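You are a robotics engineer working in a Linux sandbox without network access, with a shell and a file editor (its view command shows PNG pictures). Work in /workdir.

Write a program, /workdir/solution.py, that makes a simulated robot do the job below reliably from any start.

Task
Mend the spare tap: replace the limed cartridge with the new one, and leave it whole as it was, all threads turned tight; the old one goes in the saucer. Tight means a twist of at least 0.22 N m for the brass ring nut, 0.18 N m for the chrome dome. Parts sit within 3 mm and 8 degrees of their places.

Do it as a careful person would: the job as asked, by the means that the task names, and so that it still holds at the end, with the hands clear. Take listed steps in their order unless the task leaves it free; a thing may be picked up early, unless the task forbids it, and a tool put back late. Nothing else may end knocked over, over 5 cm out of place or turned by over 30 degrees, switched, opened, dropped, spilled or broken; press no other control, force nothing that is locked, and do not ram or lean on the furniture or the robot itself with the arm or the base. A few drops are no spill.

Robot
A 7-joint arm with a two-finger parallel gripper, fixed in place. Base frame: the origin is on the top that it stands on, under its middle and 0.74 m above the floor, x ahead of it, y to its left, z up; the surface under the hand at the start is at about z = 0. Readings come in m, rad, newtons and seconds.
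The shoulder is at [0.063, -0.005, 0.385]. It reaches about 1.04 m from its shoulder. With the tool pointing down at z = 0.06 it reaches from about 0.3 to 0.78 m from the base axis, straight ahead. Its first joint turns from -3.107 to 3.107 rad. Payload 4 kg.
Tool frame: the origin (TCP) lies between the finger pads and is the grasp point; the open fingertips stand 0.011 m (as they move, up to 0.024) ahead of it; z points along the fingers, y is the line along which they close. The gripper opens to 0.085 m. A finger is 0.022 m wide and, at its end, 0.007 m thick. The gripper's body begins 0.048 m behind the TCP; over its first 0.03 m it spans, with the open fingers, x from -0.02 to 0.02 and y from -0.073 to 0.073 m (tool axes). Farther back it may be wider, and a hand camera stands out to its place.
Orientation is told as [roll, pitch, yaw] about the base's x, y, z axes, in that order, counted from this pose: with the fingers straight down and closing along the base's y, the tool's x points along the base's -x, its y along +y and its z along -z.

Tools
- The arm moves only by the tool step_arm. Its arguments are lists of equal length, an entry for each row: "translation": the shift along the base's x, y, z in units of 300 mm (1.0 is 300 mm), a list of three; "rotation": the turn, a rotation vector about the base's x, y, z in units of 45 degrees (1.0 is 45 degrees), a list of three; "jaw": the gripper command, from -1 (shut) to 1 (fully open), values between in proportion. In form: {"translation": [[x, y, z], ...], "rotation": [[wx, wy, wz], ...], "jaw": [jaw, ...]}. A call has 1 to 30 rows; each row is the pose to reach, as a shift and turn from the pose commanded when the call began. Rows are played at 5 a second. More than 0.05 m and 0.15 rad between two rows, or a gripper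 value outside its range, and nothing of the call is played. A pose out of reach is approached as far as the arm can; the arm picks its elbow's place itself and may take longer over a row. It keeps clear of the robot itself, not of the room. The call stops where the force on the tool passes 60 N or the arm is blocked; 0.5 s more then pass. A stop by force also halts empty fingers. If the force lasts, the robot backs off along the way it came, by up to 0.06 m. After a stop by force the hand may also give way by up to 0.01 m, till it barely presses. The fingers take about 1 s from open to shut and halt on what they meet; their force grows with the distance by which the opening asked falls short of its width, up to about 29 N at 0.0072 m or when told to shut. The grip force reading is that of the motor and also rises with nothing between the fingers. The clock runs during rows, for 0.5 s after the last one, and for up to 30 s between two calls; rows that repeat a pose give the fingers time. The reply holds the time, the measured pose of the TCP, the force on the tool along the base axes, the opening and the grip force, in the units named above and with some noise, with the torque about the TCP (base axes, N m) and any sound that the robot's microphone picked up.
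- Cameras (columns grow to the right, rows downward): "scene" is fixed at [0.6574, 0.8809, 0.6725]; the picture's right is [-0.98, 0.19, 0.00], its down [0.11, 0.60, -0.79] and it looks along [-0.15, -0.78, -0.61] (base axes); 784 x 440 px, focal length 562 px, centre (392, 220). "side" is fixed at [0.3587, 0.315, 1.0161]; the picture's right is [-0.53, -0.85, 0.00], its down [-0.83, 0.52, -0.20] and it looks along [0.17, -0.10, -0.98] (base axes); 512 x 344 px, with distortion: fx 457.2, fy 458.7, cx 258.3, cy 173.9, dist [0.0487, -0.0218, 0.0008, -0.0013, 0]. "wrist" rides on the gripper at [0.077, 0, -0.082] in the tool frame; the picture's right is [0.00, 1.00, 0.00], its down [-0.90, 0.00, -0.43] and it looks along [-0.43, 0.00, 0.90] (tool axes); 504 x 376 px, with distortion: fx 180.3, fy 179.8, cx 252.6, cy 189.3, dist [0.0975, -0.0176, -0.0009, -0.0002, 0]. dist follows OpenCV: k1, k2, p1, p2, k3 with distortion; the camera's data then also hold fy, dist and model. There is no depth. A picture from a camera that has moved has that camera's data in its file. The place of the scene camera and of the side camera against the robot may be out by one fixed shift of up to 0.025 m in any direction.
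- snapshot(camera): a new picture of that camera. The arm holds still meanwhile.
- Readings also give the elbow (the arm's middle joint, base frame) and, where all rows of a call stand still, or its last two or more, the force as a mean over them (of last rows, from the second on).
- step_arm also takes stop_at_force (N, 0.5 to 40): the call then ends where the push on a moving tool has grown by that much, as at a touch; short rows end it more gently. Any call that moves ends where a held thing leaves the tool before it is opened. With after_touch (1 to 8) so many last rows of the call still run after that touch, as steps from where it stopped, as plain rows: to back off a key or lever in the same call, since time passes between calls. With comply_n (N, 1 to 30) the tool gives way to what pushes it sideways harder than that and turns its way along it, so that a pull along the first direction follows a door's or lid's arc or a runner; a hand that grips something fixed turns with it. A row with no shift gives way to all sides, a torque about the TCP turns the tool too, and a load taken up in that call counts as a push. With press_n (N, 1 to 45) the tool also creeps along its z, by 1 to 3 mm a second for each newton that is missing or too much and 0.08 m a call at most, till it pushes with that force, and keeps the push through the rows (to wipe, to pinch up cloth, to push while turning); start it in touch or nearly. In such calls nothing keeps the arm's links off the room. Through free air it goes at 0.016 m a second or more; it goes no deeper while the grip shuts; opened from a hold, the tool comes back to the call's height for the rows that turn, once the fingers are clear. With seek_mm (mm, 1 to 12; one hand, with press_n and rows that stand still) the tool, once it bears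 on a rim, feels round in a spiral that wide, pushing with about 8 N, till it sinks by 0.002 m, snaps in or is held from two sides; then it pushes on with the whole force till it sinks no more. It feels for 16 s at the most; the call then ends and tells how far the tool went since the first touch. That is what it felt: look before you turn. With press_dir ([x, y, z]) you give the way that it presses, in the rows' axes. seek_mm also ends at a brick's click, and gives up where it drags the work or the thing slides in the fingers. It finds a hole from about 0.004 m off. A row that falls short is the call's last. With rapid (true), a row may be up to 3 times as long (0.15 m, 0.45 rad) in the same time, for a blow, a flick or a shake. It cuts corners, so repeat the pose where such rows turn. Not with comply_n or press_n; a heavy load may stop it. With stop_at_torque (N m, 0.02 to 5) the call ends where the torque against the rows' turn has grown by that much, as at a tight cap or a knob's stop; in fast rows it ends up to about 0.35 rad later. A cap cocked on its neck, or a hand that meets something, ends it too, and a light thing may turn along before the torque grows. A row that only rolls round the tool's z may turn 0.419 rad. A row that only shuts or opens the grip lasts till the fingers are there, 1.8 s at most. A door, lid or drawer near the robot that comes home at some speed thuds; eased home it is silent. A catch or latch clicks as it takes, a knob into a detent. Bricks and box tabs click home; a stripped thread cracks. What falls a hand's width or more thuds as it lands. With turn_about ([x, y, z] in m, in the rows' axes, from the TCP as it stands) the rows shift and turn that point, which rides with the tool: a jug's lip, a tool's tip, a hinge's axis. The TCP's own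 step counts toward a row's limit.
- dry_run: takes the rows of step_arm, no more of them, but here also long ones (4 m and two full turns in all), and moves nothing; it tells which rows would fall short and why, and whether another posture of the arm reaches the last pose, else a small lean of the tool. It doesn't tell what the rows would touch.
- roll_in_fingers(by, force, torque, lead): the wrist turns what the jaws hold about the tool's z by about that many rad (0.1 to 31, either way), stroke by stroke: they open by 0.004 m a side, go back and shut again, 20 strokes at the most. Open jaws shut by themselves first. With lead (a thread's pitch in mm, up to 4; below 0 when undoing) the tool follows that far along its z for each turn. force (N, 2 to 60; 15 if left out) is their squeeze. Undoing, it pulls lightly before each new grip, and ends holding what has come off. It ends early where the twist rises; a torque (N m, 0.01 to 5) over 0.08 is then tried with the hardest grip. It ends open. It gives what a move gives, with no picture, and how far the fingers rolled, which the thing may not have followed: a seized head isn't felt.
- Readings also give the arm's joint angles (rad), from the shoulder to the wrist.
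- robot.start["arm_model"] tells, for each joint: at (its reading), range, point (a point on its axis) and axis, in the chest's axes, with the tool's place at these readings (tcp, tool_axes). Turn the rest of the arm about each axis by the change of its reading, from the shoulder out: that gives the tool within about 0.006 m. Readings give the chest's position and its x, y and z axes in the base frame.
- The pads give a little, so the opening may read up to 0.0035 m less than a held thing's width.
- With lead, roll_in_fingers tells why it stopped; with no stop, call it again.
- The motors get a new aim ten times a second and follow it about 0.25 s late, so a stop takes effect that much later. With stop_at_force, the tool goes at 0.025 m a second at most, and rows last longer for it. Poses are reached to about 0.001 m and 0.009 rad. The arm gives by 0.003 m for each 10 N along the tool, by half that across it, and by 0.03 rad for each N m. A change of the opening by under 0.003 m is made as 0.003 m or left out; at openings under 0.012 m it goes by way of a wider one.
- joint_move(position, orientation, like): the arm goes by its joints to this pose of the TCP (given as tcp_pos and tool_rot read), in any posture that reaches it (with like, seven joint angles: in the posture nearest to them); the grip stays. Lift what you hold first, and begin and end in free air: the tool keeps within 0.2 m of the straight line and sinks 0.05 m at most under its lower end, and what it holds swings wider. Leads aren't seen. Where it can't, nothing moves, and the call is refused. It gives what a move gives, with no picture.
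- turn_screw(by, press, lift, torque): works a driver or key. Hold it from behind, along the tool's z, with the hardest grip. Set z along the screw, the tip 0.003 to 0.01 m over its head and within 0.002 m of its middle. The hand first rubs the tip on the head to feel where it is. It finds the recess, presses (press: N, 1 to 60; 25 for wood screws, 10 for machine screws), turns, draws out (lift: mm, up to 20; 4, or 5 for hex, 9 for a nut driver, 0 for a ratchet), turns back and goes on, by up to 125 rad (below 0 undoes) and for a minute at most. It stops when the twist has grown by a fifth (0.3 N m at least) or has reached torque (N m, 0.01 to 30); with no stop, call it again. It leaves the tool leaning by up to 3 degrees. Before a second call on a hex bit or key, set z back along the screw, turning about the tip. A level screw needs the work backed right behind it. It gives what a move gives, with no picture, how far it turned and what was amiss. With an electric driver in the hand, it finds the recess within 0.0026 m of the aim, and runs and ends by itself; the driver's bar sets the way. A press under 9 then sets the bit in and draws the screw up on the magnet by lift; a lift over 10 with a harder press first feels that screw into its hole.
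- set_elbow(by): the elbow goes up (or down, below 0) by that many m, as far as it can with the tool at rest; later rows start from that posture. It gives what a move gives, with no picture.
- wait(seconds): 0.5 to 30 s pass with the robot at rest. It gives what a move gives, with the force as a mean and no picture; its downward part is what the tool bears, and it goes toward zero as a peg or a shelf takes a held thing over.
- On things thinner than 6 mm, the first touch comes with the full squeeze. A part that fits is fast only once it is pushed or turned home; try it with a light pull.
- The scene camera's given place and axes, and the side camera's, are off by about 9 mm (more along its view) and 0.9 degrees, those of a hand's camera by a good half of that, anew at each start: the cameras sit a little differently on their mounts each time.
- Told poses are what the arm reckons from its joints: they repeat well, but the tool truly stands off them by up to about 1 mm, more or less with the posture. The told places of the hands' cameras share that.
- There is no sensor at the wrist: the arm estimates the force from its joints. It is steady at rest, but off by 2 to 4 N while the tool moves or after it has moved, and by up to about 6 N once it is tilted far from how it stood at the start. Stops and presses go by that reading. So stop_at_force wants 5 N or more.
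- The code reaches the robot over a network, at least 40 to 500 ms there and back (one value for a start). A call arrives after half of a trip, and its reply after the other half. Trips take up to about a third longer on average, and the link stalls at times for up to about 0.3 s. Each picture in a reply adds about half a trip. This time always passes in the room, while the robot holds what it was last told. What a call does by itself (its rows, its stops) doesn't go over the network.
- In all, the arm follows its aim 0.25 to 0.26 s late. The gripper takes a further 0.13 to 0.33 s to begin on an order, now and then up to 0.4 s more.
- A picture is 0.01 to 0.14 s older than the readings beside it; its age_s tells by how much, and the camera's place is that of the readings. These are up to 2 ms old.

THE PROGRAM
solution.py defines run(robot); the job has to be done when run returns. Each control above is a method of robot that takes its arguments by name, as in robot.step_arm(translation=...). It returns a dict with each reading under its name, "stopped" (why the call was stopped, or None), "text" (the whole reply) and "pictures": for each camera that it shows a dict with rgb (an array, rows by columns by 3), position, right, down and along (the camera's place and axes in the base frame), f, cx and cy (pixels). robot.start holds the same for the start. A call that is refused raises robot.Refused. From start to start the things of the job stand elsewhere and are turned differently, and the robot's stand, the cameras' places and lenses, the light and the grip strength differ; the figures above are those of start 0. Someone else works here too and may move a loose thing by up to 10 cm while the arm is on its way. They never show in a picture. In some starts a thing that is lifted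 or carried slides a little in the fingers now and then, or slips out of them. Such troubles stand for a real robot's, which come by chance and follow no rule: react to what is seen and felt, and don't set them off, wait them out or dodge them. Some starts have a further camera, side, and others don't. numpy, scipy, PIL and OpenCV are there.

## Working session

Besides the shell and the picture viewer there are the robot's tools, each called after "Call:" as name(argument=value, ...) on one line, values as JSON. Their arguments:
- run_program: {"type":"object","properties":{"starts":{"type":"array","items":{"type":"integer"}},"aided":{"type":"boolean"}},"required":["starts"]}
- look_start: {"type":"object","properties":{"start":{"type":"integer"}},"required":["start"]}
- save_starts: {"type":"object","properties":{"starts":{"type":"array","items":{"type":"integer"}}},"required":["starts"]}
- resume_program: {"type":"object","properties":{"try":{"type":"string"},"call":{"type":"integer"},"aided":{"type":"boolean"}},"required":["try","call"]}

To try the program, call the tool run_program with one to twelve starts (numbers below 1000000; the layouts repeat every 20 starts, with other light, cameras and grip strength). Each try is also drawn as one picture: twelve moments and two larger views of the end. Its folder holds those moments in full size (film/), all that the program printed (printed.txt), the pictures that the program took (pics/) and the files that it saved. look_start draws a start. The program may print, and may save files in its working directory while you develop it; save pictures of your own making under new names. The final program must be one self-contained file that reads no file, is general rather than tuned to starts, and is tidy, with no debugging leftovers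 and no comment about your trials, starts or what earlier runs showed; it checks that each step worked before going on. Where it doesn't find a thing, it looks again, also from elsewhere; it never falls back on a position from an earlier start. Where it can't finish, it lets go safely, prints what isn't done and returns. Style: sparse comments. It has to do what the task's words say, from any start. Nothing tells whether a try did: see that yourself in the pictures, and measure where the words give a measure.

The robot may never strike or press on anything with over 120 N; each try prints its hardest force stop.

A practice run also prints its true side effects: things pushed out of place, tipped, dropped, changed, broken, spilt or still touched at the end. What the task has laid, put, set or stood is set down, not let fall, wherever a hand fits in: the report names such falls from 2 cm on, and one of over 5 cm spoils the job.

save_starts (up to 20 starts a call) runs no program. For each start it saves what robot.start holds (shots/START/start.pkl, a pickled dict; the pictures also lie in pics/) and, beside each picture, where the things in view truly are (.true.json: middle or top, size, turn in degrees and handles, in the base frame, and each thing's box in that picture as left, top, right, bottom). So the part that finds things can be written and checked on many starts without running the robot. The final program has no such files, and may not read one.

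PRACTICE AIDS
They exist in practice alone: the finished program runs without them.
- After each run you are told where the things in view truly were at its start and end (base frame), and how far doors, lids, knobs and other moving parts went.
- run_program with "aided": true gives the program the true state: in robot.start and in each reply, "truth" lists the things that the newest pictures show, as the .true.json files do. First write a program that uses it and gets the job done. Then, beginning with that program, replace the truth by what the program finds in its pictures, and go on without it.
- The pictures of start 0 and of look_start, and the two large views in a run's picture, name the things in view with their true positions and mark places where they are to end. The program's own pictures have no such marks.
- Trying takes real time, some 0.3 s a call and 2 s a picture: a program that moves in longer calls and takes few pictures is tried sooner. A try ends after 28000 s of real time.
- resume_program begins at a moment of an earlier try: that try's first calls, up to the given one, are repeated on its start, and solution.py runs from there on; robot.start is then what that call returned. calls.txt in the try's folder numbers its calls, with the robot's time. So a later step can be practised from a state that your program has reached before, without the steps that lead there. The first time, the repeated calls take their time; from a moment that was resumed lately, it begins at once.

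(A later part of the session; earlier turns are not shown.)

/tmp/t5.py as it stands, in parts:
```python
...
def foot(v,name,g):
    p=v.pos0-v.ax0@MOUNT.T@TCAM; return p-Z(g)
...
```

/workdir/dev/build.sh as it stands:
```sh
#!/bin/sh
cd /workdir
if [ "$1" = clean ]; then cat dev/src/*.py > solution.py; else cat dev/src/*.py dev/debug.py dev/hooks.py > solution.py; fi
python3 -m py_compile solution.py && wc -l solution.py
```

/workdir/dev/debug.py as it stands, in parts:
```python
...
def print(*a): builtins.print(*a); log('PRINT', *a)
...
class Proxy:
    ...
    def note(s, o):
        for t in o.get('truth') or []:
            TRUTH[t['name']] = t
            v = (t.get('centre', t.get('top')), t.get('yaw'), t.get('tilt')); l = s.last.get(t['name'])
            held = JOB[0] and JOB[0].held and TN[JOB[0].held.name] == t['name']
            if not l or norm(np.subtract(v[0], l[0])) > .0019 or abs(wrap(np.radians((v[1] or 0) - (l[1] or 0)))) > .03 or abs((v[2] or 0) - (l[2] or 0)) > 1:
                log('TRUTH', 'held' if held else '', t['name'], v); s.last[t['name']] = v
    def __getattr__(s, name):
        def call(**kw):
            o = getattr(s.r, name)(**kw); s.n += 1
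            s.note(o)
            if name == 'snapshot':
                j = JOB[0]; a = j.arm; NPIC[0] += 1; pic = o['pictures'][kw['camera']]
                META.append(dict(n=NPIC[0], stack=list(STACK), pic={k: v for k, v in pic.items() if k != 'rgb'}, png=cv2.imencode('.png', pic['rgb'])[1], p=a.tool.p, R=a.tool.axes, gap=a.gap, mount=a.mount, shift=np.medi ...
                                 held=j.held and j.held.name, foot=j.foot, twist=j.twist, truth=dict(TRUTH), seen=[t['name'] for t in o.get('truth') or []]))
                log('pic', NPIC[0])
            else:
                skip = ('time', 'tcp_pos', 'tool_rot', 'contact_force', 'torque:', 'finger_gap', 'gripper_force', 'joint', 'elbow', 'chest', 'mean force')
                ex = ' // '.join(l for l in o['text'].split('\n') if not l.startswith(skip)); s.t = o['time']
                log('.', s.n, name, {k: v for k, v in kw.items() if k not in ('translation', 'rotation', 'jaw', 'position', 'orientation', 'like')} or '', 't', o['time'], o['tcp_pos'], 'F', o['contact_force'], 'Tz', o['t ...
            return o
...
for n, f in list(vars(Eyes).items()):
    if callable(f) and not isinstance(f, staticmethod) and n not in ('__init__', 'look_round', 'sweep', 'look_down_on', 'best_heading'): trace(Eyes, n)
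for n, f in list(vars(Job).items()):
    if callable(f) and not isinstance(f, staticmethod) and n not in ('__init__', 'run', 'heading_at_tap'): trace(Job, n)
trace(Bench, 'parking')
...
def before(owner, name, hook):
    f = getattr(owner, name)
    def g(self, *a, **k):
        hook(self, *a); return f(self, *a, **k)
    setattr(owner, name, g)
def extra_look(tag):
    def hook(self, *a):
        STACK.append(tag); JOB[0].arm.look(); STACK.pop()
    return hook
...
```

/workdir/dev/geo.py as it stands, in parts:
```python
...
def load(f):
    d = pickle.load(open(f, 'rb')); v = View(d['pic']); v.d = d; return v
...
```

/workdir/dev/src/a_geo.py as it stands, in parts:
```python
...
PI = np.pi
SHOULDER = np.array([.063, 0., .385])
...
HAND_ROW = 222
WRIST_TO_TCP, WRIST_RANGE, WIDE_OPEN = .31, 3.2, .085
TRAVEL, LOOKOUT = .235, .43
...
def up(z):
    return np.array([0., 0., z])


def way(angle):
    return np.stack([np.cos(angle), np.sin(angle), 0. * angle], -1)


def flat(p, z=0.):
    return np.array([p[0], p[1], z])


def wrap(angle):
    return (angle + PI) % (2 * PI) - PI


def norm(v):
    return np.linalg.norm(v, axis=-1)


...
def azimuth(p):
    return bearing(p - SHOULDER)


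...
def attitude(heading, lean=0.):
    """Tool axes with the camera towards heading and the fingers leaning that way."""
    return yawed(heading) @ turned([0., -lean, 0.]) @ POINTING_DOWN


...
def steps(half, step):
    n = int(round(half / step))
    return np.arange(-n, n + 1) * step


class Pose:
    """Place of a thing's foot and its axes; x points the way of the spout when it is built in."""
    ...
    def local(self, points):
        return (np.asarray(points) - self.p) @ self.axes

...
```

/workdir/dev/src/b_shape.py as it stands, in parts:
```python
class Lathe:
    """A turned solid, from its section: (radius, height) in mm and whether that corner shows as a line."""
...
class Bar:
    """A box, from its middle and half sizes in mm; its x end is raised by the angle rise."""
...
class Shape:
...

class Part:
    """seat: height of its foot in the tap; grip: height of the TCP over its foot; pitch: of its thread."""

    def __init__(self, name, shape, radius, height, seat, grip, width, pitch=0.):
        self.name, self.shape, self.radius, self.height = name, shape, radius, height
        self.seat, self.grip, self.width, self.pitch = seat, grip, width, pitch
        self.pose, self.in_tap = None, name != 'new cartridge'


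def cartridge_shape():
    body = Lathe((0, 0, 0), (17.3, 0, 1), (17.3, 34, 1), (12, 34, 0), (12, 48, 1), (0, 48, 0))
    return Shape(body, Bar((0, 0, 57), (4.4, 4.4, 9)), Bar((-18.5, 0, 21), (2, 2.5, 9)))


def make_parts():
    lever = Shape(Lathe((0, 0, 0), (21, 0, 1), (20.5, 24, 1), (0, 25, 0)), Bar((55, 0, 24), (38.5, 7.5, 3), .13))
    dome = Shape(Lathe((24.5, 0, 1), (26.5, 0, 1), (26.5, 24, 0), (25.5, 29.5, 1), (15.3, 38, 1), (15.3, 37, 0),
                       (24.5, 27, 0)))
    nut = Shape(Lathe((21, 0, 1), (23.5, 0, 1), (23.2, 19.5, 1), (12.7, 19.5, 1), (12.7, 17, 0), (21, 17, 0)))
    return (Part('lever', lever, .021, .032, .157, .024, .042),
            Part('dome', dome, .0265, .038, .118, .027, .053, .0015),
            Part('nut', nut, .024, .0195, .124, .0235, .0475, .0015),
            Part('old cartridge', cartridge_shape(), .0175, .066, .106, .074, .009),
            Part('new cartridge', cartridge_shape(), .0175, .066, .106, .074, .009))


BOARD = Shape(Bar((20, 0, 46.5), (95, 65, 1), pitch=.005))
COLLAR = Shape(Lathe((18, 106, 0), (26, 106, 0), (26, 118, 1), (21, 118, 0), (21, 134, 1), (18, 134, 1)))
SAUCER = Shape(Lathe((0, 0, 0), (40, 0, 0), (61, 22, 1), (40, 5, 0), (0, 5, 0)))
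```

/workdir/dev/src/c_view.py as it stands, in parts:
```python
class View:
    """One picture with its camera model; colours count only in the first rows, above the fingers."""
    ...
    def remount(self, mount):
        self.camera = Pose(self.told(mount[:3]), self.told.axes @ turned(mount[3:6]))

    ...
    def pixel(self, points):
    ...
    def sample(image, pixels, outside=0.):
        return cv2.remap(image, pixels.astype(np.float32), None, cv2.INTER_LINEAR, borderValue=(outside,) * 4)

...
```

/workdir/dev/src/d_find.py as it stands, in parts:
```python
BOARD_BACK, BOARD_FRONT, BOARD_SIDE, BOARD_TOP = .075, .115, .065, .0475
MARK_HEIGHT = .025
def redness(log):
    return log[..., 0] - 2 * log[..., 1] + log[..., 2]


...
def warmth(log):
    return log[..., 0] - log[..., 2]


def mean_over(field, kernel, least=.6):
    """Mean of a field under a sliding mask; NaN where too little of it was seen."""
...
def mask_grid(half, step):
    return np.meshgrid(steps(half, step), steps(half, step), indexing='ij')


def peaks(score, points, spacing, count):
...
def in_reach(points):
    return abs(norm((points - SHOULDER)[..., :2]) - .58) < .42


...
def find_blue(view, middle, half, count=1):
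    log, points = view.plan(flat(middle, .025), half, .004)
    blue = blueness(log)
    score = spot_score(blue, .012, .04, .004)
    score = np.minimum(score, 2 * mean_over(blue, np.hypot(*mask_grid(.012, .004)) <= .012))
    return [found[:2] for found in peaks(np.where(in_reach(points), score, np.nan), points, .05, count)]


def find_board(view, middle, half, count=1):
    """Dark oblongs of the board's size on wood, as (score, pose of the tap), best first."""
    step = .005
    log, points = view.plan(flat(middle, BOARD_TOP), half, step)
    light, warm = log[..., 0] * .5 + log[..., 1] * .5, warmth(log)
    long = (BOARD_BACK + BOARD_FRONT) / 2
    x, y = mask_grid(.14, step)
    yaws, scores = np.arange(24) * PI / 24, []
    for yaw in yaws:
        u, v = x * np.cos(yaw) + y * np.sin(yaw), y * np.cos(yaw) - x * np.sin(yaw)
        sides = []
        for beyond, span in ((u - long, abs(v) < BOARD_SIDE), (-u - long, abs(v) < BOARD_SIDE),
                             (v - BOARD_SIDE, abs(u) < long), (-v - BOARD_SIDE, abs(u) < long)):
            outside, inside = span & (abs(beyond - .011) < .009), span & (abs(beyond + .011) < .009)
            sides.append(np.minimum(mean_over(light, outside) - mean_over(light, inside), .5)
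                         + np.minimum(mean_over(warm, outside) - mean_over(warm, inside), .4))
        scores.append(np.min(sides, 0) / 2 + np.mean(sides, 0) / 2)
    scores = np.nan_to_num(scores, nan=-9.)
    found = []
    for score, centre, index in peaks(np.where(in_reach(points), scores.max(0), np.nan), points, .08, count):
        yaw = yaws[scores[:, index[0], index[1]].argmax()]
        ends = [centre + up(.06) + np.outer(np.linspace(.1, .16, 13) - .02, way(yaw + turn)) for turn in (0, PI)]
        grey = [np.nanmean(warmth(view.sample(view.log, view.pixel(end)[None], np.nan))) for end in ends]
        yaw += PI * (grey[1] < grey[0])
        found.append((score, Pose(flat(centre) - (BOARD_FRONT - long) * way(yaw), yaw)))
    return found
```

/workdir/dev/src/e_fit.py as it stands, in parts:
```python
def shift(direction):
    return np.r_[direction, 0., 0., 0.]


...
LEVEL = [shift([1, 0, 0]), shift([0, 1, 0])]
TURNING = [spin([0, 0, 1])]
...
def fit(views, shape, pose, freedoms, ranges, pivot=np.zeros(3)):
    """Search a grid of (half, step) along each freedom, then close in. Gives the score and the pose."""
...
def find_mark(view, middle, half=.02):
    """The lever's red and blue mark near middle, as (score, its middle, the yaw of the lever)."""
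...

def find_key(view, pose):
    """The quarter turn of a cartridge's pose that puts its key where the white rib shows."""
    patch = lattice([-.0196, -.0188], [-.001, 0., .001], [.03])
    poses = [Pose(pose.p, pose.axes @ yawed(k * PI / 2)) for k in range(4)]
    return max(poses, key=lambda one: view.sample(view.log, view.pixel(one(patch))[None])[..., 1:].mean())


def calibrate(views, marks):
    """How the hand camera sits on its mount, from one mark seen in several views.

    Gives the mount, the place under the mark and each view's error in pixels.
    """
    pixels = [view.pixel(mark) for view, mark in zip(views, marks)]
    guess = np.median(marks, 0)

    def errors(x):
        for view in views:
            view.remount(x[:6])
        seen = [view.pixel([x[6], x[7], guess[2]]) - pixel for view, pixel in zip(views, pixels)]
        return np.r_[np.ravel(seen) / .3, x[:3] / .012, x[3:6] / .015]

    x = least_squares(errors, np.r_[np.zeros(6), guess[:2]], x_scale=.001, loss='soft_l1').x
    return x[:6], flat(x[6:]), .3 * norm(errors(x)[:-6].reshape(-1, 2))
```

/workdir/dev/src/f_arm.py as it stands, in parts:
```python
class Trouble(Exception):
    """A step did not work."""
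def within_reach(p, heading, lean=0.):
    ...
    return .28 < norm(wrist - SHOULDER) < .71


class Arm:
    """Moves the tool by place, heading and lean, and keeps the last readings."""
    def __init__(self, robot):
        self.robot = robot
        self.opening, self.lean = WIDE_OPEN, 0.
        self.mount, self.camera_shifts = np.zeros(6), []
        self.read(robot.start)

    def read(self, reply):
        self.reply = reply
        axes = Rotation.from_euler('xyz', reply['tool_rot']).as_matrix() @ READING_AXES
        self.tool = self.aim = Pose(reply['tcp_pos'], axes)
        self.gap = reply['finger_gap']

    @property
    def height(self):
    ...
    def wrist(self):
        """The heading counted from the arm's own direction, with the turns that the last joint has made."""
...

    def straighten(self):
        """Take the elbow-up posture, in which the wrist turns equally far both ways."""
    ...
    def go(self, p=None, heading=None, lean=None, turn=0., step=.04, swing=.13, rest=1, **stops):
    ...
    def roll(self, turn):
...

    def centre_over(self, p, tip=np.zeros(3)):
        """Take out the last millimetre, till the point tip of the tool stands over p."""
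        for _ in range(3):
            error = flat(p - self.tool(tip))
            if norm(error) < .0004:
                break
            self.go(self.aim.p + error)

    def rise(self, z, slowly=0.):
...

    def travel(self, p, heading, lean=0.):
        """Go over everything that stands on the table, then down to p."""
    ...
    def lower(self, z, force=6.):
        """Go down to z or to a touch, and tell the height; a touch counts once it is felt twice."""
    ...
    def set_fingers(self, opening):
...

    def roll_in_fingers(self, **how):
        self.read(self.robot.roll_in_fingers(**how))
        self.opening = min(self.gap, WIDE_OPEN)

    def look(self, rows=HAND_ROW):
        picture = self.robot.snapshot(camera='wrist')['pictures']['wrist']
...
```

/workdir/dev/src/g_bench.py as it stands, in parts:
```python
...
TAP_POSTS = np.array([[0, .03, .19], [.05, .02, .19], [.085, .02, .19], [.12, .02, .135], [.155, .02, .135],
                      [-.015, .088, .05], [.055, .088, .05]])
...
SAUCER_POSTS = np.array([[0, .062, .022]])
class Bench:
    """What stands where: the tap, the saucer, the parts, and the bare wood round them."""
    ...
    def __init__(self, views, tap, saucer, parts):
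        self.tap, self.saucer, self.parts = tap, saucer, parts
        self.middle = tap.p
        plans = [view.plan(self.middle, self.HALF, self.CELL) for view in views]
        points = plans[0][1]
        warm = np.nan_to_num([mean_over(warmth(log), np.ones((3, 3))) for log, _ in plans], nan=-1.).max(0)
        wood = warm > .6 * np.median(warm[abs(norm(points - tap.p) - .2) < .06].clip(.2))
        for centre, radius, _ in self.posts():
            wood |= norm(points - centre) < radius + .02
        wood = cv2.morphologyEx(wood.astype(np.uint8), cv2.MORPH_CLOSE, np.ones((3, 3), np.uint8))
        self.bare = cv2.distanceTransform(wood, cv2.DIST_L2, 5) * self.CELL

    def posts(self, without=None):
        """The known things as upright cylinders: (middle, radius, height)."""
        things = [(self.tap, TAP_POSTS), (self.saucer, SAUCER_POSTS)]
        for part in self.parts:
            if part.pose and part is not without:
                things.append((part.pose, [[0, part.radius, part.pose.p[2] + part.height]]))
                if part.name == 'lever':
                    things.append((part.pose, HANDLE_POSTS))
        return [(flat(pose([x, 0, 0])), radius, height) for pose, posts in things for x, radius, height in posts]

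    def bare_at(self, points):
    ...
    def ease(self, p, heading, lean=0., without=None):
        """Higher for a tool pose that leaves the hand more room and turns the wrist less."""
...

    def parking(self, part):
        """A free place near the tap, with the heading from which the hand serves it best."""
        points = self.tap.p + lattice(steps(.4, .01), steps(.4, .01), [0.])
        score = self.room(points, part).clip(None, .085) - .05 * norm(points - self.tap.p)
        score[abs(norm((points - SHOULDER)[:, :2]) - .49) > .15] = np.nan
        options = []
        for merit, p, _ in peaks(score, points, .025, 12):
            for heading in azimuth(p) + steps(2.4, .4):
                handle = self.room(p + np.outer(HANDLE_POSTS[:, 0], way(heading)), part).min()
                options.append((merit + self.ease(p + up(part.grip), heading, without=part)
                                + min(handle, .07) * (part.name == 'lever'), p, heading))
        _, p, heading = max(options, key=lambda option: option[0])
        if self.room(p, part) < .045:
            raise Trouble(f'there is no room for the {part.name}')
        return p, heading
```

```bash
cd /workdir && cp -r dev/src dev/src_v1 && python3 - <<'EOF'
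import re
def sub(f,a,b,n=1):
    s=open('dev/src/'+f).read(); assert s.count(a)>=1,(f,a); open('dev/src/'+f,'w').write(s.replace(a,b,n))
# shapes
s=open('dev/src/b_shape.py').read()
s=s[:s.index('class Part:')]+'''class Part:
    """seat: height of its foot in the tap; grip: height of the TCP over its foot; pitch: of its thread."""

    def __init__(self, name, shape, radius, height, seat, grip, width, pitch=0.):
        self.name, self.shape, self.radius, self.height = name, shape, radius, height
        self.seat, self.grip, self.width, self.pitch = seat, grip, width, pitch
        self.pose, self.in_tap, self.threaded = None, name != 'new cartridge', 0.


def make_parts():
    lever = Shape(Lathe((0, 0, 0), (20.5, 0, 1), (20.5, 22, 1), (0, 25, 0)), Bar((54.5, 0, 23), (37.5, 7.5, 3), .13))
    dome = Shape(Lathe((24.5, 0, 1), (26.5, 0, 1), (26.5, 24, 0), (26, 30, 1), (14.8, 37.75, 1), (14.8, 37, 0),
                       (24.5, 27, 0)))
    nut = Shape(Lathe((21, 0, 1), (23.25, 0, 1), (23, 19.5, 1), (13, 19.5, 1), (13, 17, 0), (21, 17, 0)))
    body = Lathe((0, 0, 0), (17, 0, 1), (17, 34.75, 1), (12.25, 34.75, 0), (12.25, 49.75, 1), (0, 49.75, 0))
    cartridge = Shape(body, Bar((0, 0, 57.75), (4.4, 4.4, 8)), Bar((-18.5, 0, 21), (2, 2.5, 9)))
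    return (Part('lever', lever, .021, .032, .157, .024, .042),
            Part('dome', dome, .0265, .038, .118, .027, .053, .0015),
            Part('nut', nut, .024, .0195, .124, .0235, .0475, .0015),
            Part('old cartridge', cartridge, .0175, .066, .106, .074, .009),
            Part('new cartridge', cartridge, .0175, .066, .106, .074, .009))


BOARD = Shape(Bar((0, 0, 46.5), (95, 65, 1), pitch=.005))
SAUCER = Shape(Lathe((0, 0, 0), (40, 0, 0), (61, 22, 1), (40, 5, 0), (0, 5, 0)))


'''
open('dev/src/b_shape.py','w').write(s)
# find_board
sub('d_find.py','BOARD_BACK, BOARD_FRONT, BOARD_SIDE, BOARD_TOP = .075, .115, .065, .0475','BOARD_END, BOARD_SIDE, BOARD_TOP = .095, .065, .0475')
s=open('dev/src/d_find.py').read()
s=s[:s.index('def find_board')]+'''def find_board(view, middle, half, count=1):
    """Dark oblongs of the board's size on wood, as (score, pose of the middle); their front may be either end."""
    step = .005
    log, points = view.plan(flat(middle, BOARD_TOP), half, step)
    light, warm = log[..., 0] * .5 + log[..., 1] * .5, warmth(log)
    x, y = mask_grid(.14, step)
    yaws, scores = np.arange(24) * PI / 24, []
    for yaw in yaws:
        u, v = x * np.cos(yaw) + y * np.sin(yaw), y * np.cos(yaw) - x * np.sin(yaw)
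        sides = []
        for beyond, span in ((u - BOARD_END, abs(v) < BOARD_SIDE), (-u - BOARD_END, abs(v) < BOARD_SIDE),
                             (v - BOARD_SIDE, abs(u) < BOARD_END), (-v - BOARD_SIDE, abs(u) < BOARD_END)):
            outside, inside = span & (abs(beyond - .011) < .009), span & (abs(beyond + .011) < .009)
            sides.append(np.minimum(mean_over(light, outside) - mean_over(light, inside), .5)
                         + np.minimum(mean_over(warm, outside) - mean_over(warm, inside), .4))
        scores.append(np.min(sides, 0) / 2 + np.mean(sides, 0) / 2)
    scores = np.nan_to_num(scores, nan=-9.)
    return [(score, Pose(flat(centre), yaws[scores[:, row, column].argmax()])) for score, centre, (row, column)
            in peaks(np.where(in_reach(points), scores.max(0), np.nan), points, .08, count)]


'''
open('dev/src/d_find.py','w').write(s)
s=open('dev/src/e_fit.py').read()
s=s[:s.index('def find_key')]+'''def find_key(view, pose):
    """The pose of a standing cartridge turned so that its key lies where the white rib shows."""
    angles = np.arange(120) * PI / 60

    def whiteness(*offsets):
        points = pose.p + up(.03) + .0195 * way(angles[:, None] + offsets)
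        log = view.sample(view.log, view.pixel(points))
        return np.nan_to_num(2 * log[..., 2] - log[..., 0]).mean(1)

    score = whiteness(-.06, 0., .06) - np.maximum(whiteness(-.36, -.3), whiteness(.3, .36))
    return float(score.max()), Pose(pose.p, angles[score.argmax()] + PI)


'''+s[s.index('def calibrate'):]
open('dev/src/e_fit.py','w').write(s)
sub('f_arm.py',"        self.mount, self.camera_shifts = np.zeros(6), []\n","        self.mount, self.camera_shifts, self.heard = np.zeros(6), [], ''\n")
sub('f_arm.py',"        self.gap = reply['finger_gap']\n","        self.gap = reply['finger_gap']\n        self.heard += str(reply.get('heard', ''))\n")
sub('f_arm.py',"for _ in range(3):\n            error = flat(p - self.tool(tip))\n            if norm(error) < .0004:","for _ in range(2):\n            error = flat(p - self.tool(tip))\n            if norm(error) < .0006:")
sub('f_arm.py',"        self.opening = min(self.gap, WIDE_OPEN)\n","        self.opening = min(self.gap, WIDE_OPEN)\n        return self.reply['fingers rolled']\n")
sub('g_bench.py',"        self.middle = tap.p\n","        self.middle, self.taken = tap.p, []\n")
sub('g_bench.py',"        things = [(self.tap, TAP_POSTS), (self.saucer, SAUCER_POSTS)]\n","        things = [(self.tap, TAP_POSTS), (self.saucer, SAUCER_POSTS)] + [(Pose(p), [[0, .04, .07]]) for p in self.taken]\n")
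sub('g_bench.py',"def parking(self, part):","def parking(self, part, lean):")
sub('g_bench.py',"self.ease(p + up(part.grip), heading, without=part)","self.ease(p + up(part.grip), heading, lean, part)")
EOF
cat > dev/src/h_eyes.py <<'EOF'
def best(found):
    return max(found, key=lambda one: one[0])


def lookout(p, z=LOOKOUT):
    """The place nearest to p from which the hand can look down with any heading."""
    return flat(SHOULDER, z) + np.clip(norm(flat(p - SHOULDER)), .33, .56) * way(azimuth(p))


def reaching_lean(p):
    """The least lean of the hand with which it reaches out to p on the table."""
    leans = [lean for lean in (0., .3, .55, .8) if all(within_reach(flat(p, z), azimuth(p), lean) for z in (.07, TRAVEL))]
    return (leans + [1.])[0]


def facing(pose, direction):
    """The pose of an oblong with that end ahead which points more in the direction."""
    return Pose(pose.p, pose.yaw + PI * (pose.axes[:, 0] @ direction < 0))


class Eyes:
    """Finds the things with the hand camera and keeps the bench up to date."""

    def __init__(self, arm, parts):
        self.arm, self.parts = arm, parts
        self.bench = self.board = self.tap_on_board = None

    def look_round(self, p, z=LOOKOUT):
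        p = lookout(p, z)
        for turn in (0., 2.1, -2.1):
            self.arm.travel(p, azimuth(p) + turn)
            yield self.arm.look()

    def sweep(self, p, z):
        """Pictures from over a place, then from ever more places round the tap."""
        yield from self.look_round(p, z)
        for offset in way(np.arange(6) * PI / 3) * .2:
            if self.bench.bare_at(lookout(self.bench.tap.p + offset)) > .03:
                yield from self.look_round(self.bench.tap.p + offset, max(z, .32))

    def look_down_on(self, p, heading, z):
        self.arm.travel(flat(p, z) - .07 * way(heading), heading)
        return self.arm.look()

    def look_out_at(self, p, lean):
        heading = azimuth(p)
        self.arm.travel(flat(p, TRAVEL + .015) - min(.034 + .27 * lean, .22) * way(heading), heading, lean)
        return self.arm.look()

    def likely_places(self):
        """Where to look for the tap: between saucer and cartridge as the fixed cameras show them, then elsewhere."""
        views = [View(picture, rows=len(picture['rgb']))
                 for name, picture in self.arm.robot.start['pictures'].items() if name != 'wrist']
        saucer = best(find_saucer(view, SHOULDER, 1.) for view in views)
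        cartridge = best(find_blue(view, SHOULDER, 1.)[0] for view in views)
        places = [p for (score, p), least in ((saucer, .3), (cartridge, .62)) if score > least]
        return [np.mean(places, 0)] * (len(places) == 2) + places + [self.arm.aim.p]

    @staticmethod
    def boards_in(views, middle, half):
        found = sorted((one for view in views for one in find_board(view, middle, half, 3)), key=lambda one: -one[0])
        boards = []
        for _, pose in found:
            if within_reach(flat(pose.p, TRAVEL), azimuth(pose.p)) and all(norm(pose.p - one.p) > .06 for one in boards):
                boards.append(pose)
        return boards[:3]

    def survey(self):
        self.arm.rise(LOOKOUT)
        for place in self.likely_places():
            self.arm.go(lookout(place))
            self.arm.straighten()
            views = list(self.look_round(place))
            for board in self.boards_in(views, self.arm.aim.p, .45):
                axis = self.calibrate_on(board.p)
                if axis is not None:
                    if norm(flat(axis - lookout(place))) > .15:
                        views += self.look_round(axis)
                    self.chart(views, board, axis)
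                    return
                self.arm.rise(LOOKOUT)
        raise Trouble('the tap was not found')

    def calibrate_on(self, p):
        """Watch the lever's mark from all round: that gives the camera's true mount and the axis of the tap."""
        mark, outward = flat(p, self.parts[0].seat + MARK_HEIGHT), azimuth(p)
        views, marks = [], []
        for turn, back, z in ((0, .04, .31), (0, .07, .235), (0, 0, .22), (2.1, 0, .22), (2.1, .07, .235),
                              (-2.1, .04, .29), (-2.1, .07, .235), (-2.1, 0, .22)):
            self.arm.travel(flat(mark, z) - back * way(outward + turn), outward + turn)
            view = self.arm.look(rows=HAND_ROW + 40)
            score, middle, _ = find_mark(view, mark, .03 if marks else .06)
            if score > .08:
                views.append(view)
                marks.append(middle)
                mark = np.mean(marks, 0)
            elif not marks:
                return None
        mount, axis, errors = calibrate(views, marks)
        if (errors < .7).sum() < 6:
            return None
        self.arm.mount = mount
        return axis

    def chart(self, views, board, axis):
        for view in views:
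            view.remount(self.arm.mount)
        self.board = facing(self.find_board(board), board.p - axis)
        self.board = facing(self.board, self.board.p - axis)
        self.tap_on_board = self.board.local(axis)
        saucer = best(find_saucer(view, axis, .55) for view in views)[1]
        cartridge = best(find_blue(view, axis, .45)[0] for view in views)[1]
        self.parts[-1].pose = Pose(flat(cartridge))
        self.bench = Bench(views, Pose(axis, self.board.yaw), Pose(flat(saucer)), self.parts)

    def find_board(self, guess):
        """The board, always seen from the same side, so that a small move of it shows truly."""
        for _ in range(5):
            view = self.look_down_on(guess.p, azimuth(guess.p), TRAVEL + .005)
            score, board = best(fit([view], BOARD, pose, LEVEL + TURNING, [(.012, .002), (.012, .002), (.08, .02)])
                                for pose in [guess] + self.boards_in([view], guess.p, .22)[:1])
            if score < .4:
                board = (self.boards_in(list(self.look_round(guess.p)), guess.p, .3) + [guess])[0]
            elif norm(board.p - guess.p) < .004:
                return facing(board, guess.axes[:, 0])
            guess = facing(board, guess.axes[:, 0])
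        raise Trouble('the board of the tap was not found')

    def find_tap(self):
        self.board = self.find_board(self.board)
        self.bench.tap = Pose(self.board(self.tap_on_board), self.board.yaw)
        return self.bench.tap

    def find_saucer(self, lean=None):
        guess, others = self.bench.saucer.p, self.sweep(self.bench.saucer.p, .32)
        for _ in range(12):
            view = self.look_out_at(guess, reaching_lean(guess) if lean is None else lean)
            score, p = find_saucer(view, guess, .25)
            if score > .3 and norm(flat(p) - guess) < .025:
                self.bench.saucer = fit([view], SAUCER, Pose(flat(p)), LEVEL, [(.012, .002)] * 2)[1]
                return view
            while score <= .3 and (view := next(others, None)):
                score, p = find_saucer(view, self.bench.tap.p, .6)
            if score <= .3:
                break
            guess = flat(p)
        raise Trouble('the saucer was not found')

    def saucer_is_filled(self):
        view = self.find_saucer()
        log, points = view.plan(self.bench.saucer.p + up(.02), .055, .002)
        red = redness(log)[norm(flat(0 * points[0, 0]) + (points - self.bench.saucer.p)[..., :2] @ np.eye(2, 3)) < .052]
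        return np.mean(red < .4 * np.nanpercentile(red, 75)) > .08

    def best_heading(self, part, p, headings):
        """The heading with most room for the hand, both to look down on a part and to take it."""
        return max(headings, key=lambda heading: (
            self.bench.ease(flat(p, p[2] + part.grip), heading, without=part)
            + self.bench.ease(flat(p, p[2] + part.height + .04) - .07 * way(heading), heading, without=part)))

    def inspect(self, part, guess):
        """Look closely at a part that should stand upright at the guess."""
        for _ in range(3):
            headings = guess.yaw + steps(.4, .2) if part.name == 'lever' else azimuth(guess.p) + steps(2.6, .2)
            view = self.look_down_on(guess.p, self.best_heading(part, guess.p, headings), guess.p[2] + part.height + .04)
            ranges = [(.018, .0015)] * 2
            if part.name == 'lever':
                score, pose = fit([view], part.shape, guess, LEVEL + TURNING, ranges + [(.15, .03)])
            else:
                score, pose = fit([view], part.shape, guess, LEVEL, ranges)
            if part.name == 'new cartridge':
                score, pose = fit([view], part.shape, find_key(view, pose)[1], LEVEL + TURNING,
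                                  [(.001, .0005), (.001, .0005), (.12, .03)])
            if score < .45:
                return False
            if norm(pose.p - guess.p) < .008:
                part.pose = pose
                return True
            guess = pose
        return False

    def spot(self, view, part):
        if part.name == 'new cartridge':
            return [Pose(flat(p)) for score, p in find_blue(view, part.pose.p, .3, 2) if score > .5]
        return [fit([view], part.shape, part.pose, LEVEL, [(.13, .002)] * 2)[1]]

    def find(self, part):
        if self.inspect(part, part.pose):
            return
        for view in self.sweep(part.pose.p, .26):
            if any(self.inspect(part, guess) for guess in self.spot(view, part)):
                return
        raise Trouble(f'the {part.name} was not found')

    def lever_sits_right(self):
        tap = self.find_tap()
        mark = tap.p + up(self.parts[0].seat + MARK_HEIGHT)
        score, middle, yaw = find_mark(self.look_down_on(mark, azimuth(mark), TRAVEL), mark)
        return score > .08 and norm(middle - mark) < .003 and abs(wrap(yaw - tap.yaw)) < .2


EOF
cat > dev/src/i_job.py <<'EOF'
class Job:
    def __init__(self, robot):
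        self.arm = Arm(robot)
        self.lever, self.dome, self.nut, self.old, self.new = self.parts = make_parts()
        self.eyes = Eyes(self.arm, self.parts)
        self.held = self.foot = self.twist = self.lean = None

    @property
    def bench(self):
        return self.eyes.bench

    def survey(self):
        self.eyes.survey()
        self.eyes.find(self.new)
        self.eyes.find_saucer()

    def grasp(self, part, heading, lean=0.):
        arm = self.arm
        p = part.pose.p + up(part.grip)
        if lean:
            p += up(.024 * np.cos(lean) + .011 * np.sin(lean) - .024)
            p -= max(.024 * np.sin(lean) - .011 * np.cos(lean), 0) * way(heading)
        arm.opening = min(part.width + .025, WIDE_OPEN)
        arm.travel(p + up(.038), heading, lean)
        arm.centre_over(p)
        if arm.lower(p[2]) > p[2] + .003:
            raise Trouble(f'the fingers met something over the {part.name}')
        arm.centre_over(p)
        tool = arm.tool
        arm.set_fingers(0.)
        if abs(arm.gap - part.width) > .0025:
            raise Trouble(f'the fingers did not close on the {part.name}')
        self.held, self.foot = part, tool.local(part.pose.p) * [1, 0, 1]
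        self.twist, self.lean = wrap(heading - part.pose.yaw), lean

    def lift(self):
        arm, part = self.arm, self.held
        start = arm.aim.p
        arm.go(start + up(.009), step=.0015, rest=2)
        if part.in_tap and arm.height < start[2] + .005:
            arm.go(start)
            raise Trouble(f'the {part.name} still holds to the tap')
        part.in_tap = False
        arm.rise(TRAVEL)
        self.check_hold()

    def holding(self):
        return self.held and abs(self.arm.gap - self.held.width) < .0025

    def check_hold(self):
        if not self.holding():
            raise Trouble(f'the {self.held.name} has left the fingers')

    def see_foot(self):
        """A part may slide in the fingers: see how far it stands out now, and give the height of its foot."""
        arm, part = self.arm, self.held
        self.check_hold()
        if not self.lean:
            middle = arm.tool([self.foot[0], 0., part.grip + .007])
            _, pose = fit([arm.look()], part.shape, Pose(middle, arm.heading - self.twist), [shift(up(1.))], [(.011, .001)])
            self.foot[2] = arm.tool.local(pose.p)[2]
        return arm.tool(self.foot)[2]

    def release(self):
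        part, arm = self.held, self.arm
        part.pose = None if part.in_tap else Pose(flat(arm.tool(self.foot)), arm.heading - self.twist)
        self.held = None
        arm.set_fingers(part.width + .025)
        arm.rise(arm.height + .04, slowly=.003)

    def bring(self, p, heading, above):
        """Hold the foot of the part that high over p; gives the height of the tool with the foot at p."""
        arm = self.arm
        if norm(flat(p - arm.tool(self.foot))) > .01:
            arm.travel(flat(p - attitude(heading, self.lean) @ self.foot, TRAVEL), heading, self.lean)
        self.see_foot()
        goal = p - attitude(heading, self.lean) @ self.foot
        arm.go(goal + up(above), heading, self.lean)
        arm.centre_over(p, self.foot)
        self.check_hold()
        return goal[2]

    def set_down(self, p, heading):
        """Gives False, with the part still held, where it meets something on the way down."""
        z = self.bring(p, heading, .07)
        self.arm.lower(z - .012)
        if self.see_foot() > p[2] + (.022 if self.lean else .012):
            return False
        self.release()
        return True

    def park(self):
        part = self.held
        for _ in range(4):
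            p, heading = self.bench.parking(part, self.lean)
            if self.set_down(p, heading):
                self.eyes.find(part)
                return
            self.bench.taken.append(p)
            self.lift()
        raise Trouble(f'there is no free place for the {part.name}')

    def holds_fast(self):
        """Try the held part with a light pull."""
        arm = self.arm
        start = arm.tool.p
        arm.go(flat(arm.aim.p, start[2] + .004), step=.0015, rest=2)
        fast = arm.height - start[2] < .002
        if fast:
            arm.go(flat(arm.aim.p, start[2]))
        return fast

    def grip_afresh(self, z, wrist=None):
        """Let go of a part on the tap and take it again, at that height and with that turn of the wrist."""
        arm = self.arm
        arm.set_fingers(self.held.width + .018)
        arm.go(flat(arm.aim.p, z))
        if wrist is not None:
            arm.roll(wrist - arm.wrist)
        arm.centre_over(self.bench.tap.p)
        arm.set_fingers(0.)
        self.check_hold()

    def unscrew(self, part):
        arm = self.arm
        for stroke in range(8):
            if not self.holds_fast():
                return
            part.threaded = max(part.threaded, stroke * 5.2)
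            self.grip_afresh(arm.height, -2.6)
            arm.go(flat(arm.aim.p, arm.height + .0015))
            arm.roll(5.2)
            self.check_hold()
            arm.go(flat(arm.aim.p, arm.height))
        raise Trouble(f'the {part.name} does not come off')

    def take(self, part, lean=0.):
        """Get a part into the hand, from the tap or from wherever it stands."""
        if part.in_tap:
            tap = self.eyes.find_tap()
            part.pose = Pose(tap.p + up(part.seat), tap.yaw)
        else:
            self.eyes.find(part)
        tap, pose = self.bench.tap, part.pose
        if part is self.lever:
            twists = steps(.4, .2)
        else:
            twists = steps(PI, .2) if part.pitch else np.arange(4) * PI / 2
        twist = max(twists, key=lambda twist: (
            self.bench.ease(pose.p + up(part.grip), pose.yaw + twist, lean, part)
            - .02 * abs(twist) * (part is self.lever)
            - .004 * abs(wrap(pose.yaw + twist - self.arm.heading))
            - (abs(wrap(tap.yaw + twist - azimuth(tap.p))) > 2.8 and not part.pitch)))
        self.grasp(part, pose.yaw + twist, lean)
        if part.in_tap and part.pitch:
            self.unscrew(part)
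        self.lift()

    def take_off(self, part):
        if part.in_tap:
            self.take(part)
            self.park()
        else:
            self.eyes.find(part)

    def discard(self, part):
        self.take(part, reaching_lean(self.bench.saucer.p))
        self.eyes.find_saucer(self.lean)
        saucer = self.bench.saucer.p
        if not self.set_down(saucer + up(.005), azimuth(saucer)):
            raise Trouble('the cartridge met something over the saucer')
        if not self.eyes.saucer_is_filled():
            raise Trouble('the cartridge is not in the saucer')

    def insert(self, part):
        arm, tap = self.arm, self.eyes.find_tap()
        heading = tap.yaw + self.twist
        if part.pitch:
            heading = max(steps(PI, .2), key=lambda one: self.bench.ease(tap.p + up(part.seat + part.grip), one, 0., part))
        tries = [(np.zeros(3), 0.)] + [(.0018 * way(heading + k * PI / 2), 0.) for k in range(4)]
        tries += [(np.zeros(3), turn) for turn in (.07, -.07) if not part.pitch]
        for offset, turn in tries:
            z = self.bring(tap.p + offset + up(part.seat), heading + turn, .04)
            arm.lower(z - .005)
            if self.see_foot() < part.seat + .007:
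                part.in_tap = True
                return
            arm.rise(z + .04, slowly=.004)
        raise Trouble(f'the {part.name} does not go on')

    def tighten(self, part):
        arm, rolled = self.arm, 0.
        self.grip_afresh(part.seat + part.grip + .003)
        arm.lower(arm.height - .005)
        for _ in range(6):
            rolled += arm.roll_in_fingers(by=25, force=30, lead=part.pitch * 1000, torque=.3)
            if arm.reply['stopped'] and rolled > part.threaded - 1:
                break
        else:
            raise Trouble(f'the {part.name} does not run down its thread')
        self.grip_afresh(part.seat + part.grip + .001, 1.)
        arm.go(turn=-.35, swing=.02, stop_at_torque=.5)
        if not self.holds_fast():
            raise Trouble(f'the {part.name} has not taken the thread')

    def press_home(self, part):
        arm = self.arm
        self.grip_afresh(part.seat + part.grip + .002)
        for _ in range(3):
            if 'snap' not in arm.heard:
                arm.go(flat(arm.aim.p, part.seat + part.grip - .014), stop_at_force=35)
            if 'snap' in arm.heard:
                arm.go(flat(arm.aim.p, part.seat + part.grip))
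                return
            arm.go(flat(arm.aim.p, part.seat + part.grip + .006), step=.002)
        raise Trouble(f'the {part.name} does not snap on')

    def put_on(self, part):
        self.take(part)
        self.arm.heard = ''
        self.insert(part)
        if part.pitch:
            self.tighten(part)
        if part is self.lever:
            self.press_home(part)
        self.release()
        if part is self.lever and not self.eyes.lever_sits_right():
            raise Trouble('the lever does not sit as it did')

    def recover(self):
        """Put down what is still held, and get the hand clear."""
        arm, part = self.arm, self.held
        if self.holding() and not part.in_tap:
            self.lift()
            self.park()
        elif part and not part.in_tap:
            part.pose = Pose(flat(arm.tool(self.foot)), arm.heading - self.twist)
        self.held = None
        arm.set_fingers(arm.gap + .025)
        arm.rise(TRAVEL, slowly=.003)

    def run(self):
        plan = [('find the things', self.survey, ())]
        plan += [(f'take off the {part.name}', self.take_off, (part,)) for part in (self.lever, self.dome, self.nut)]
        plan += [('put the old cartridge in the saucer', self.discard, (self.old,))]
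        plan += [(f'fit the {part.name}', self.put_on, (part,)) for part in (self.new, self.nut, self.dome, self.lever)]
        for index, (name, step, arguments) in enumerate(plan):
            for attempt in range(2):
                try:
                    step(*arguments)
                    break
                except Trouble as trouble:
                    print(f'{name}: {trouble}')
                    self.recover()
            else:
                print('Not done:', '; '.join(name for name, _, _ in plan[index:]))
                return
        self.arm.rise(.33)
        print('Done.')


def run(robot):
    Job(robot).run()
EOF
python3 - <<'EOF'
f='/workdir/dev/src/h_eyes.py'; s=open(f).read()
s=s.replace("""        self.board = facing(self.find_board(board), board.p - axis)
        self.board = facing(self.board, self.board.p - axis)
""","""        board = self.find_board(board)
        self.board = facing(board, board.p - axis)
""").replace("[norm(flat(0 * points[0, 0]) + (points - self.bench.saucer.p)[..., :2] @ np.eye(2, 3)) < .052]","[norm((points - self.bench.saucer.p)[..., :2]) < .052]")
open(f,'w').write(s)
f='/workdir/dev/debug.py'; s=open(f).read()
s=s.replace("'look_down_on', 'best_heading')","'look_down_on', 'look_out_at', 'best_heading')").replace("'run', 'heading_at_tap')","'run', 'holding', 'check_hold')")
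s=s.replace("foot=j.foot,","foot=None if j.foot is None else j.foot.copy(),")
s=s.replace("            s.note(o)\n","            s.note(o)\n            if name == 'roll_in_fingers' or 'heard' in o['text']: log('KEYS', {k: v for k, v in o.items() if k in ('heard', 'sound', 'fingers rolled', 'stopped')}, [k for k in o][9:])\n",1)
open(f,'w').write(s)
EOF
cat > dev/hooks.py <<'EOF'
before(Job, 'recover', extra_look('recover'))
EOF
dev/build.sh; grep -n "heard" runs/021_start0/calls.txt | head -3; python3 - <<'EOF'
import pickle
d=pickle.load(open('/workdir/shots/0/start.pkl','rb')); print(list(d))
EOF
```

```text
1179 solution.py
['stopped', 'text', 'time', 'tcp_pos', 'tool_rot', 'contact_force', 'torque', 'finger_gap', 'gripper_force', 'joint angles', 'elbow', 'chest position', 'chest axes', 'pictures', 'arm_model']
```

Call:
run_program(starts=[8,6,4,11,14,15], aided=true)

```text
start 8: the program ran to its end; ended at 728 s after 384 calls; force stops 0; side effects: none; picture: runs/024_start8/film.png
truly, at the start (base frame, m): spare tap body middle [0.536, 0.298, 0.067], turned -171.0 degrees; new cartridge middle [0.432, 0.084, 0.033], turned -134.0 degrees; chrome dome middle [0.49, 0.291, 0.137], turned -171.0 degrees; chrome lever middle [0.526, 0.296, 0.173], turned -171.0 degrees; scrap top [0.818, 0.402, 0.005], turned -160.0 degrees
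truly, at the end (base frame, m): spare tap body middle [0.536, 0.298, 0.067], turned -171.0 degrees; new cartridge middle [0.489, 0.291, 0.139], turned -171.0 degrees; chrome dome middle [0.49, 0.29, 0.137], turned -133.0 degrees; chrome lever middle [0.526, 0.296, 0.173], turned -171.0 degrees; limed cartridge middle [0.818, 0.4, 0.038], turned -152.0 degrees; scrap top [0.818, 0.402, 0.005], turned -160.0 degrees; spare tap leaflet middle [0.713, 0.024, 0.133], turned -126.0 degrees
Done.
t 727.9 calls 384 pics 47

start 6: the program ran to its end; ended at 723 s after 409 calls; force stops 0; side effects: none; picture: runs/024_start6/film.png
truly, at the start (base frame, m): spare tap body middle [0.539, 0.192, 0.067], turned -124.0 degrees; new cartridge middle [0.365, 0.114, 0.033], turned -148.0 degrees; chrome dome middle [0.513, 0.153, 0.137], turned -124.0 degrees; chrome lever middle [0.533, 0.183, 0.173], turned -124.0 degrees; scrap top [0.693, 0.41, 0.005], turned -141.0 degrees
truly, at the end (base frame, m): spare tap body middle [0.539, 0.192, 0.067], turned -124.0 degrees; new cartridge middle [0.512, 0.152, 0.139], turned -124.0 degrees; brass ring nut middle [0.513, 0.153, 0.134], turned -164.0 degrees; chrome dome middle [0.274, 0.272, 0.019], turned 167.0 degrees; chrome lever middle [0.421, 0.395, 0.016], turned -142.0 degrees; limed cartridge middle [0.694, 0.409, 0.038], turned -147.0 degrees; scrap top [0.693, 0.41, 0.005], turned -141.0 degrees
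fit the dome: the move was stopped (left the tool)
fit the dome: the dome does not go on
Not done: fit the dome; fit the lever
t 722.7 calls 409 pics 60

start 4: the program ran to its end; ended at 805 s after 384 calls; force stops 0; side effects: none; picture: runs/024_start4/film.png
truly, at the start (base frame, m): spare tap body middle [0.526, 0.313, 0.067], turned -101.0 degrees; new cartridge middle [0.356, 0.178, 0.033], turned -155.0 degrees; chrome dome middle [0.517, 0.267, 0.137], turned -101.0 degrees; chrome lever middle [0.524, 0.303, 0.173], turned -101.0 degrees; scrap top [0.719, 0.452, 0.005], turned -137.0 degrees; spare tap leaflet middle [0.635, 0.051, 0.133], turned -132.0 degrees
truly, at the end (base frame, m): spare tap body middle [0.526, 0.313, 0.067], turned -101.0 degrees; new cartridge middle [0.517, 0.266, 0.139], turned -101.0 degrees; chrome dome middle [0.517, 0.267, 0.137], turned -73.0 degrees; chrome lever middle [0.524, 0.302, 0.173], turned -101.0 degrees; limed cartridge middle [0.719, 0.451, 0.038], turned -145.0 degrees; scrap top [0.719, 0.452, 0.005], turned -137.0 degrees; spare tap leaflet middle [0.635, 0.051, 0.133], turned -132.0 degrees
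Done.
t 805.0 calls 384 pics 48

start 11: the program ran to its end; ended at 825 s after 379 calls; force stops 0; side effects: none; picture: runs/024_start11/film.png
truly, at the start (base frame, m): spare tap body middle [0.519, 0.234, 0.067], turned -123.0 degrees; new cartridge middle [0.357, 0.097, 0.033], turned -123.0 degrees; chrome dome middle [0.493, 0.194, 0.137], turned -123.0 degrees; chrome lever middle [0.513, 0.225, 0.173], turned -123.0 degrees; scrap top [0.721, 0.37, 0.005], turned -153.0 degrees; spare tap leaflet middle [0.597, -0.045, 0.133], turned -129.0 degrees
truly, at the end (base frame, m): spare tap body middle [0.519, 0.234, 0.067], turned -123.0 degrees; new cartridge middle [0.492, 0.193, 0.139], turned -123.0 degrees; chrome dome middle [0.493, 0.194, 0.137], turned -113.0 degrees; chrome lever middle [0.512, 0.225, 0.173], turned -121.0 degrees; limed cartridge middle [0.72, 0.369, 0.038], turned -151.0 degrees; scrap top [0.721, 0.37, 0.005], turned -153.0 degrees; spare tap leaflet middle [0.597, -0.045, 0.133], turned -129.0 degrees
Done.
t 824.9 calls 379 pics 47

start 14: the program ran to its end; ended at 746 s after 386 calls; force stops 0; side effects: none; picture: runs/024_start14/film.png
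truly, at the start (base frame, m): spare tap body middle [0.566, 0.317, 0.067], turned -151.0 degrees; new cartridge middle [0.406, 0.143, 0.033], turned -154.0 degrees; chrome dome middle [0.525, 0.294, 0.137], turned -151.0 degrees; chrome lever middle [0.557, 0.312, 0.173], turned -151.0 degrees; scrap top [0.737, 0.523, 0.005], turned -160.0 degrees
truly, at the end (base frame, m): spare tap body middle [0.566, 0.317, 0.067], turned -151.0 degrees; new cartridge middle [0.524, 0.293, 0.139], turned -151.0 degrees; chrome dome middle [0.525, 0.294, 0.137], turned -89.0 degrees; chrome lever middle [0.557, 0.311, 0.173], turned -152.0 degrees; limed cartridge middle [0.74, 0.522, 0.038], turned -142.0 degrees; scrap top [0.737, 0.523, 0.005], turned -160.0 degrees; spare tap leaflet middle [0.658, 0.031, 0.133], turned -141.0 degrees
Done.
t 745.9 calls 386 pics 48

start 15: the program ran to its end; ended at 751 s after 395 calls; force stops 0; side effects: none; picture: runs/024_start15/film.png
truly, at the start (base frame, m): spare tap body middle [0.467, 0.127, 0.067], turned -124.0 degrees; new cartridge middle [0.354, -0.041, 0.033], turned -131.0 degrees; chrome dome middle [0.44, 0.088, 0.137], turned -124.0 degrees; chrome lever middle [0.461, 0.119, 0.173], turned -124.0 degrees; scrap top [0.64, 0.268, 0.005], turned -146.0 degrees; spare tap leaflet middle [0.521, -0.198, 0.133], turned -137.0 degrees
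truly, at the end (base frame, m): spare tap body middle [0.466, 0.127, 0.067], turned -124.0 degrees; new cartridge middle [0.44, 0.088, 0.139], turned -124.0 degrees; chrome dome middle [0.44, 0.088, 0.137], turned -22.0 degrees; chrome lever middle [0.461, 0.118, 0.173], turned -124.0 degrees; limed cartridge middle [0.639, 0.266, 0.038], turned -155.0 degrees; scrap top [0.64, 0.268, 0.005], turned -146.0 degrees; spare tap leaflet middle [0.521, -0.198, 0.133], turned -137.0 degrees
Done.
t 751.0 calls 395 pics 51
```

```bash
cd /workdir; python3 dev/events.py 024 | cut -c1-150; grep -h KEYS runs/024_start8/log.txt | cut -c1-260; grep -n "put_on ( dome" runs/024_start6/log.txt
```

```text
024_start4
024_start6
    take_off dome/inspect#136 MOVED chrome lever [0.41  0.306 0.016]>[0.418 0.364 0.016] t0
    take_off nut/inspect#138 MOVED chrome lever [0.418 0.364 0.016]>[0.42  0.387 0.016] t0
    take_off nut/inspect#138 MOVED chrome lever [0.42  0.387 0.016]>[0.421 0.395 0.016] t0
    put_on dome/lift#315 SLIDE dr124 dz-177 tilt180 (z 0.035>0.203)
    !fit the dome: the move was stopped (left the tool)
    !fit the dome: the dome does not go on
    !Not done: fit the dome; fit the lever
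024_start8
    put_on nut/bring#284 SLIDE dr-0 dz-3 tilt0 (z 0.235>0.187)
024_start11
024_start14
024_start15
    put_on dome/inspect#316 MOVED chrome dome [0.32  0.228 0.019]>[0.312 0.174 0.019] t0
    KEYS {'stopped': None, 'heard': 'pop'} ['gripper_force', 'joint angles', 'elbow', "joints allow a turn about the tool's z of", 'chest position', 'chest axes', 'heard', 'truth', 'pictures']
   KEYS {'stopped': None, 'fingers rolled': 16.232} ['gripper_force', 'joint angles', 'elbow', 'chest position', 'chest axes', 'fingers rolled', 'strokes', 'truth', 'pictures']
   KEYS {'stopped': 'the twist at the wrist rose to the torque asked for', 'fingers rolled': 2.496} ['gripper_force', 'joint angles', 'elbow', 'chest position', 'chest axes', 'fingers rolled', 'strokes', 'truth', 'pictures']
   KEYS {'stopped': 'the twist at the wrist rose to the torque asked for', 'fingers rolled': 12.427} ['gripper_force', 'joint angles', 'elbow', 'chest position', 'chest axes', 'fingers rolled', 'strokes', 'truth', 'pictures']
   KEYS {'stopped': None, 'heard': 'snap'} ['joint angles', 'elbow', "joints allow a turn about the tool's z of", 'chest position', 'chest axes', 'heard', 'truth', 'pictures']
618: > put_on ( dome)
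644: > put_on ( dome)
```

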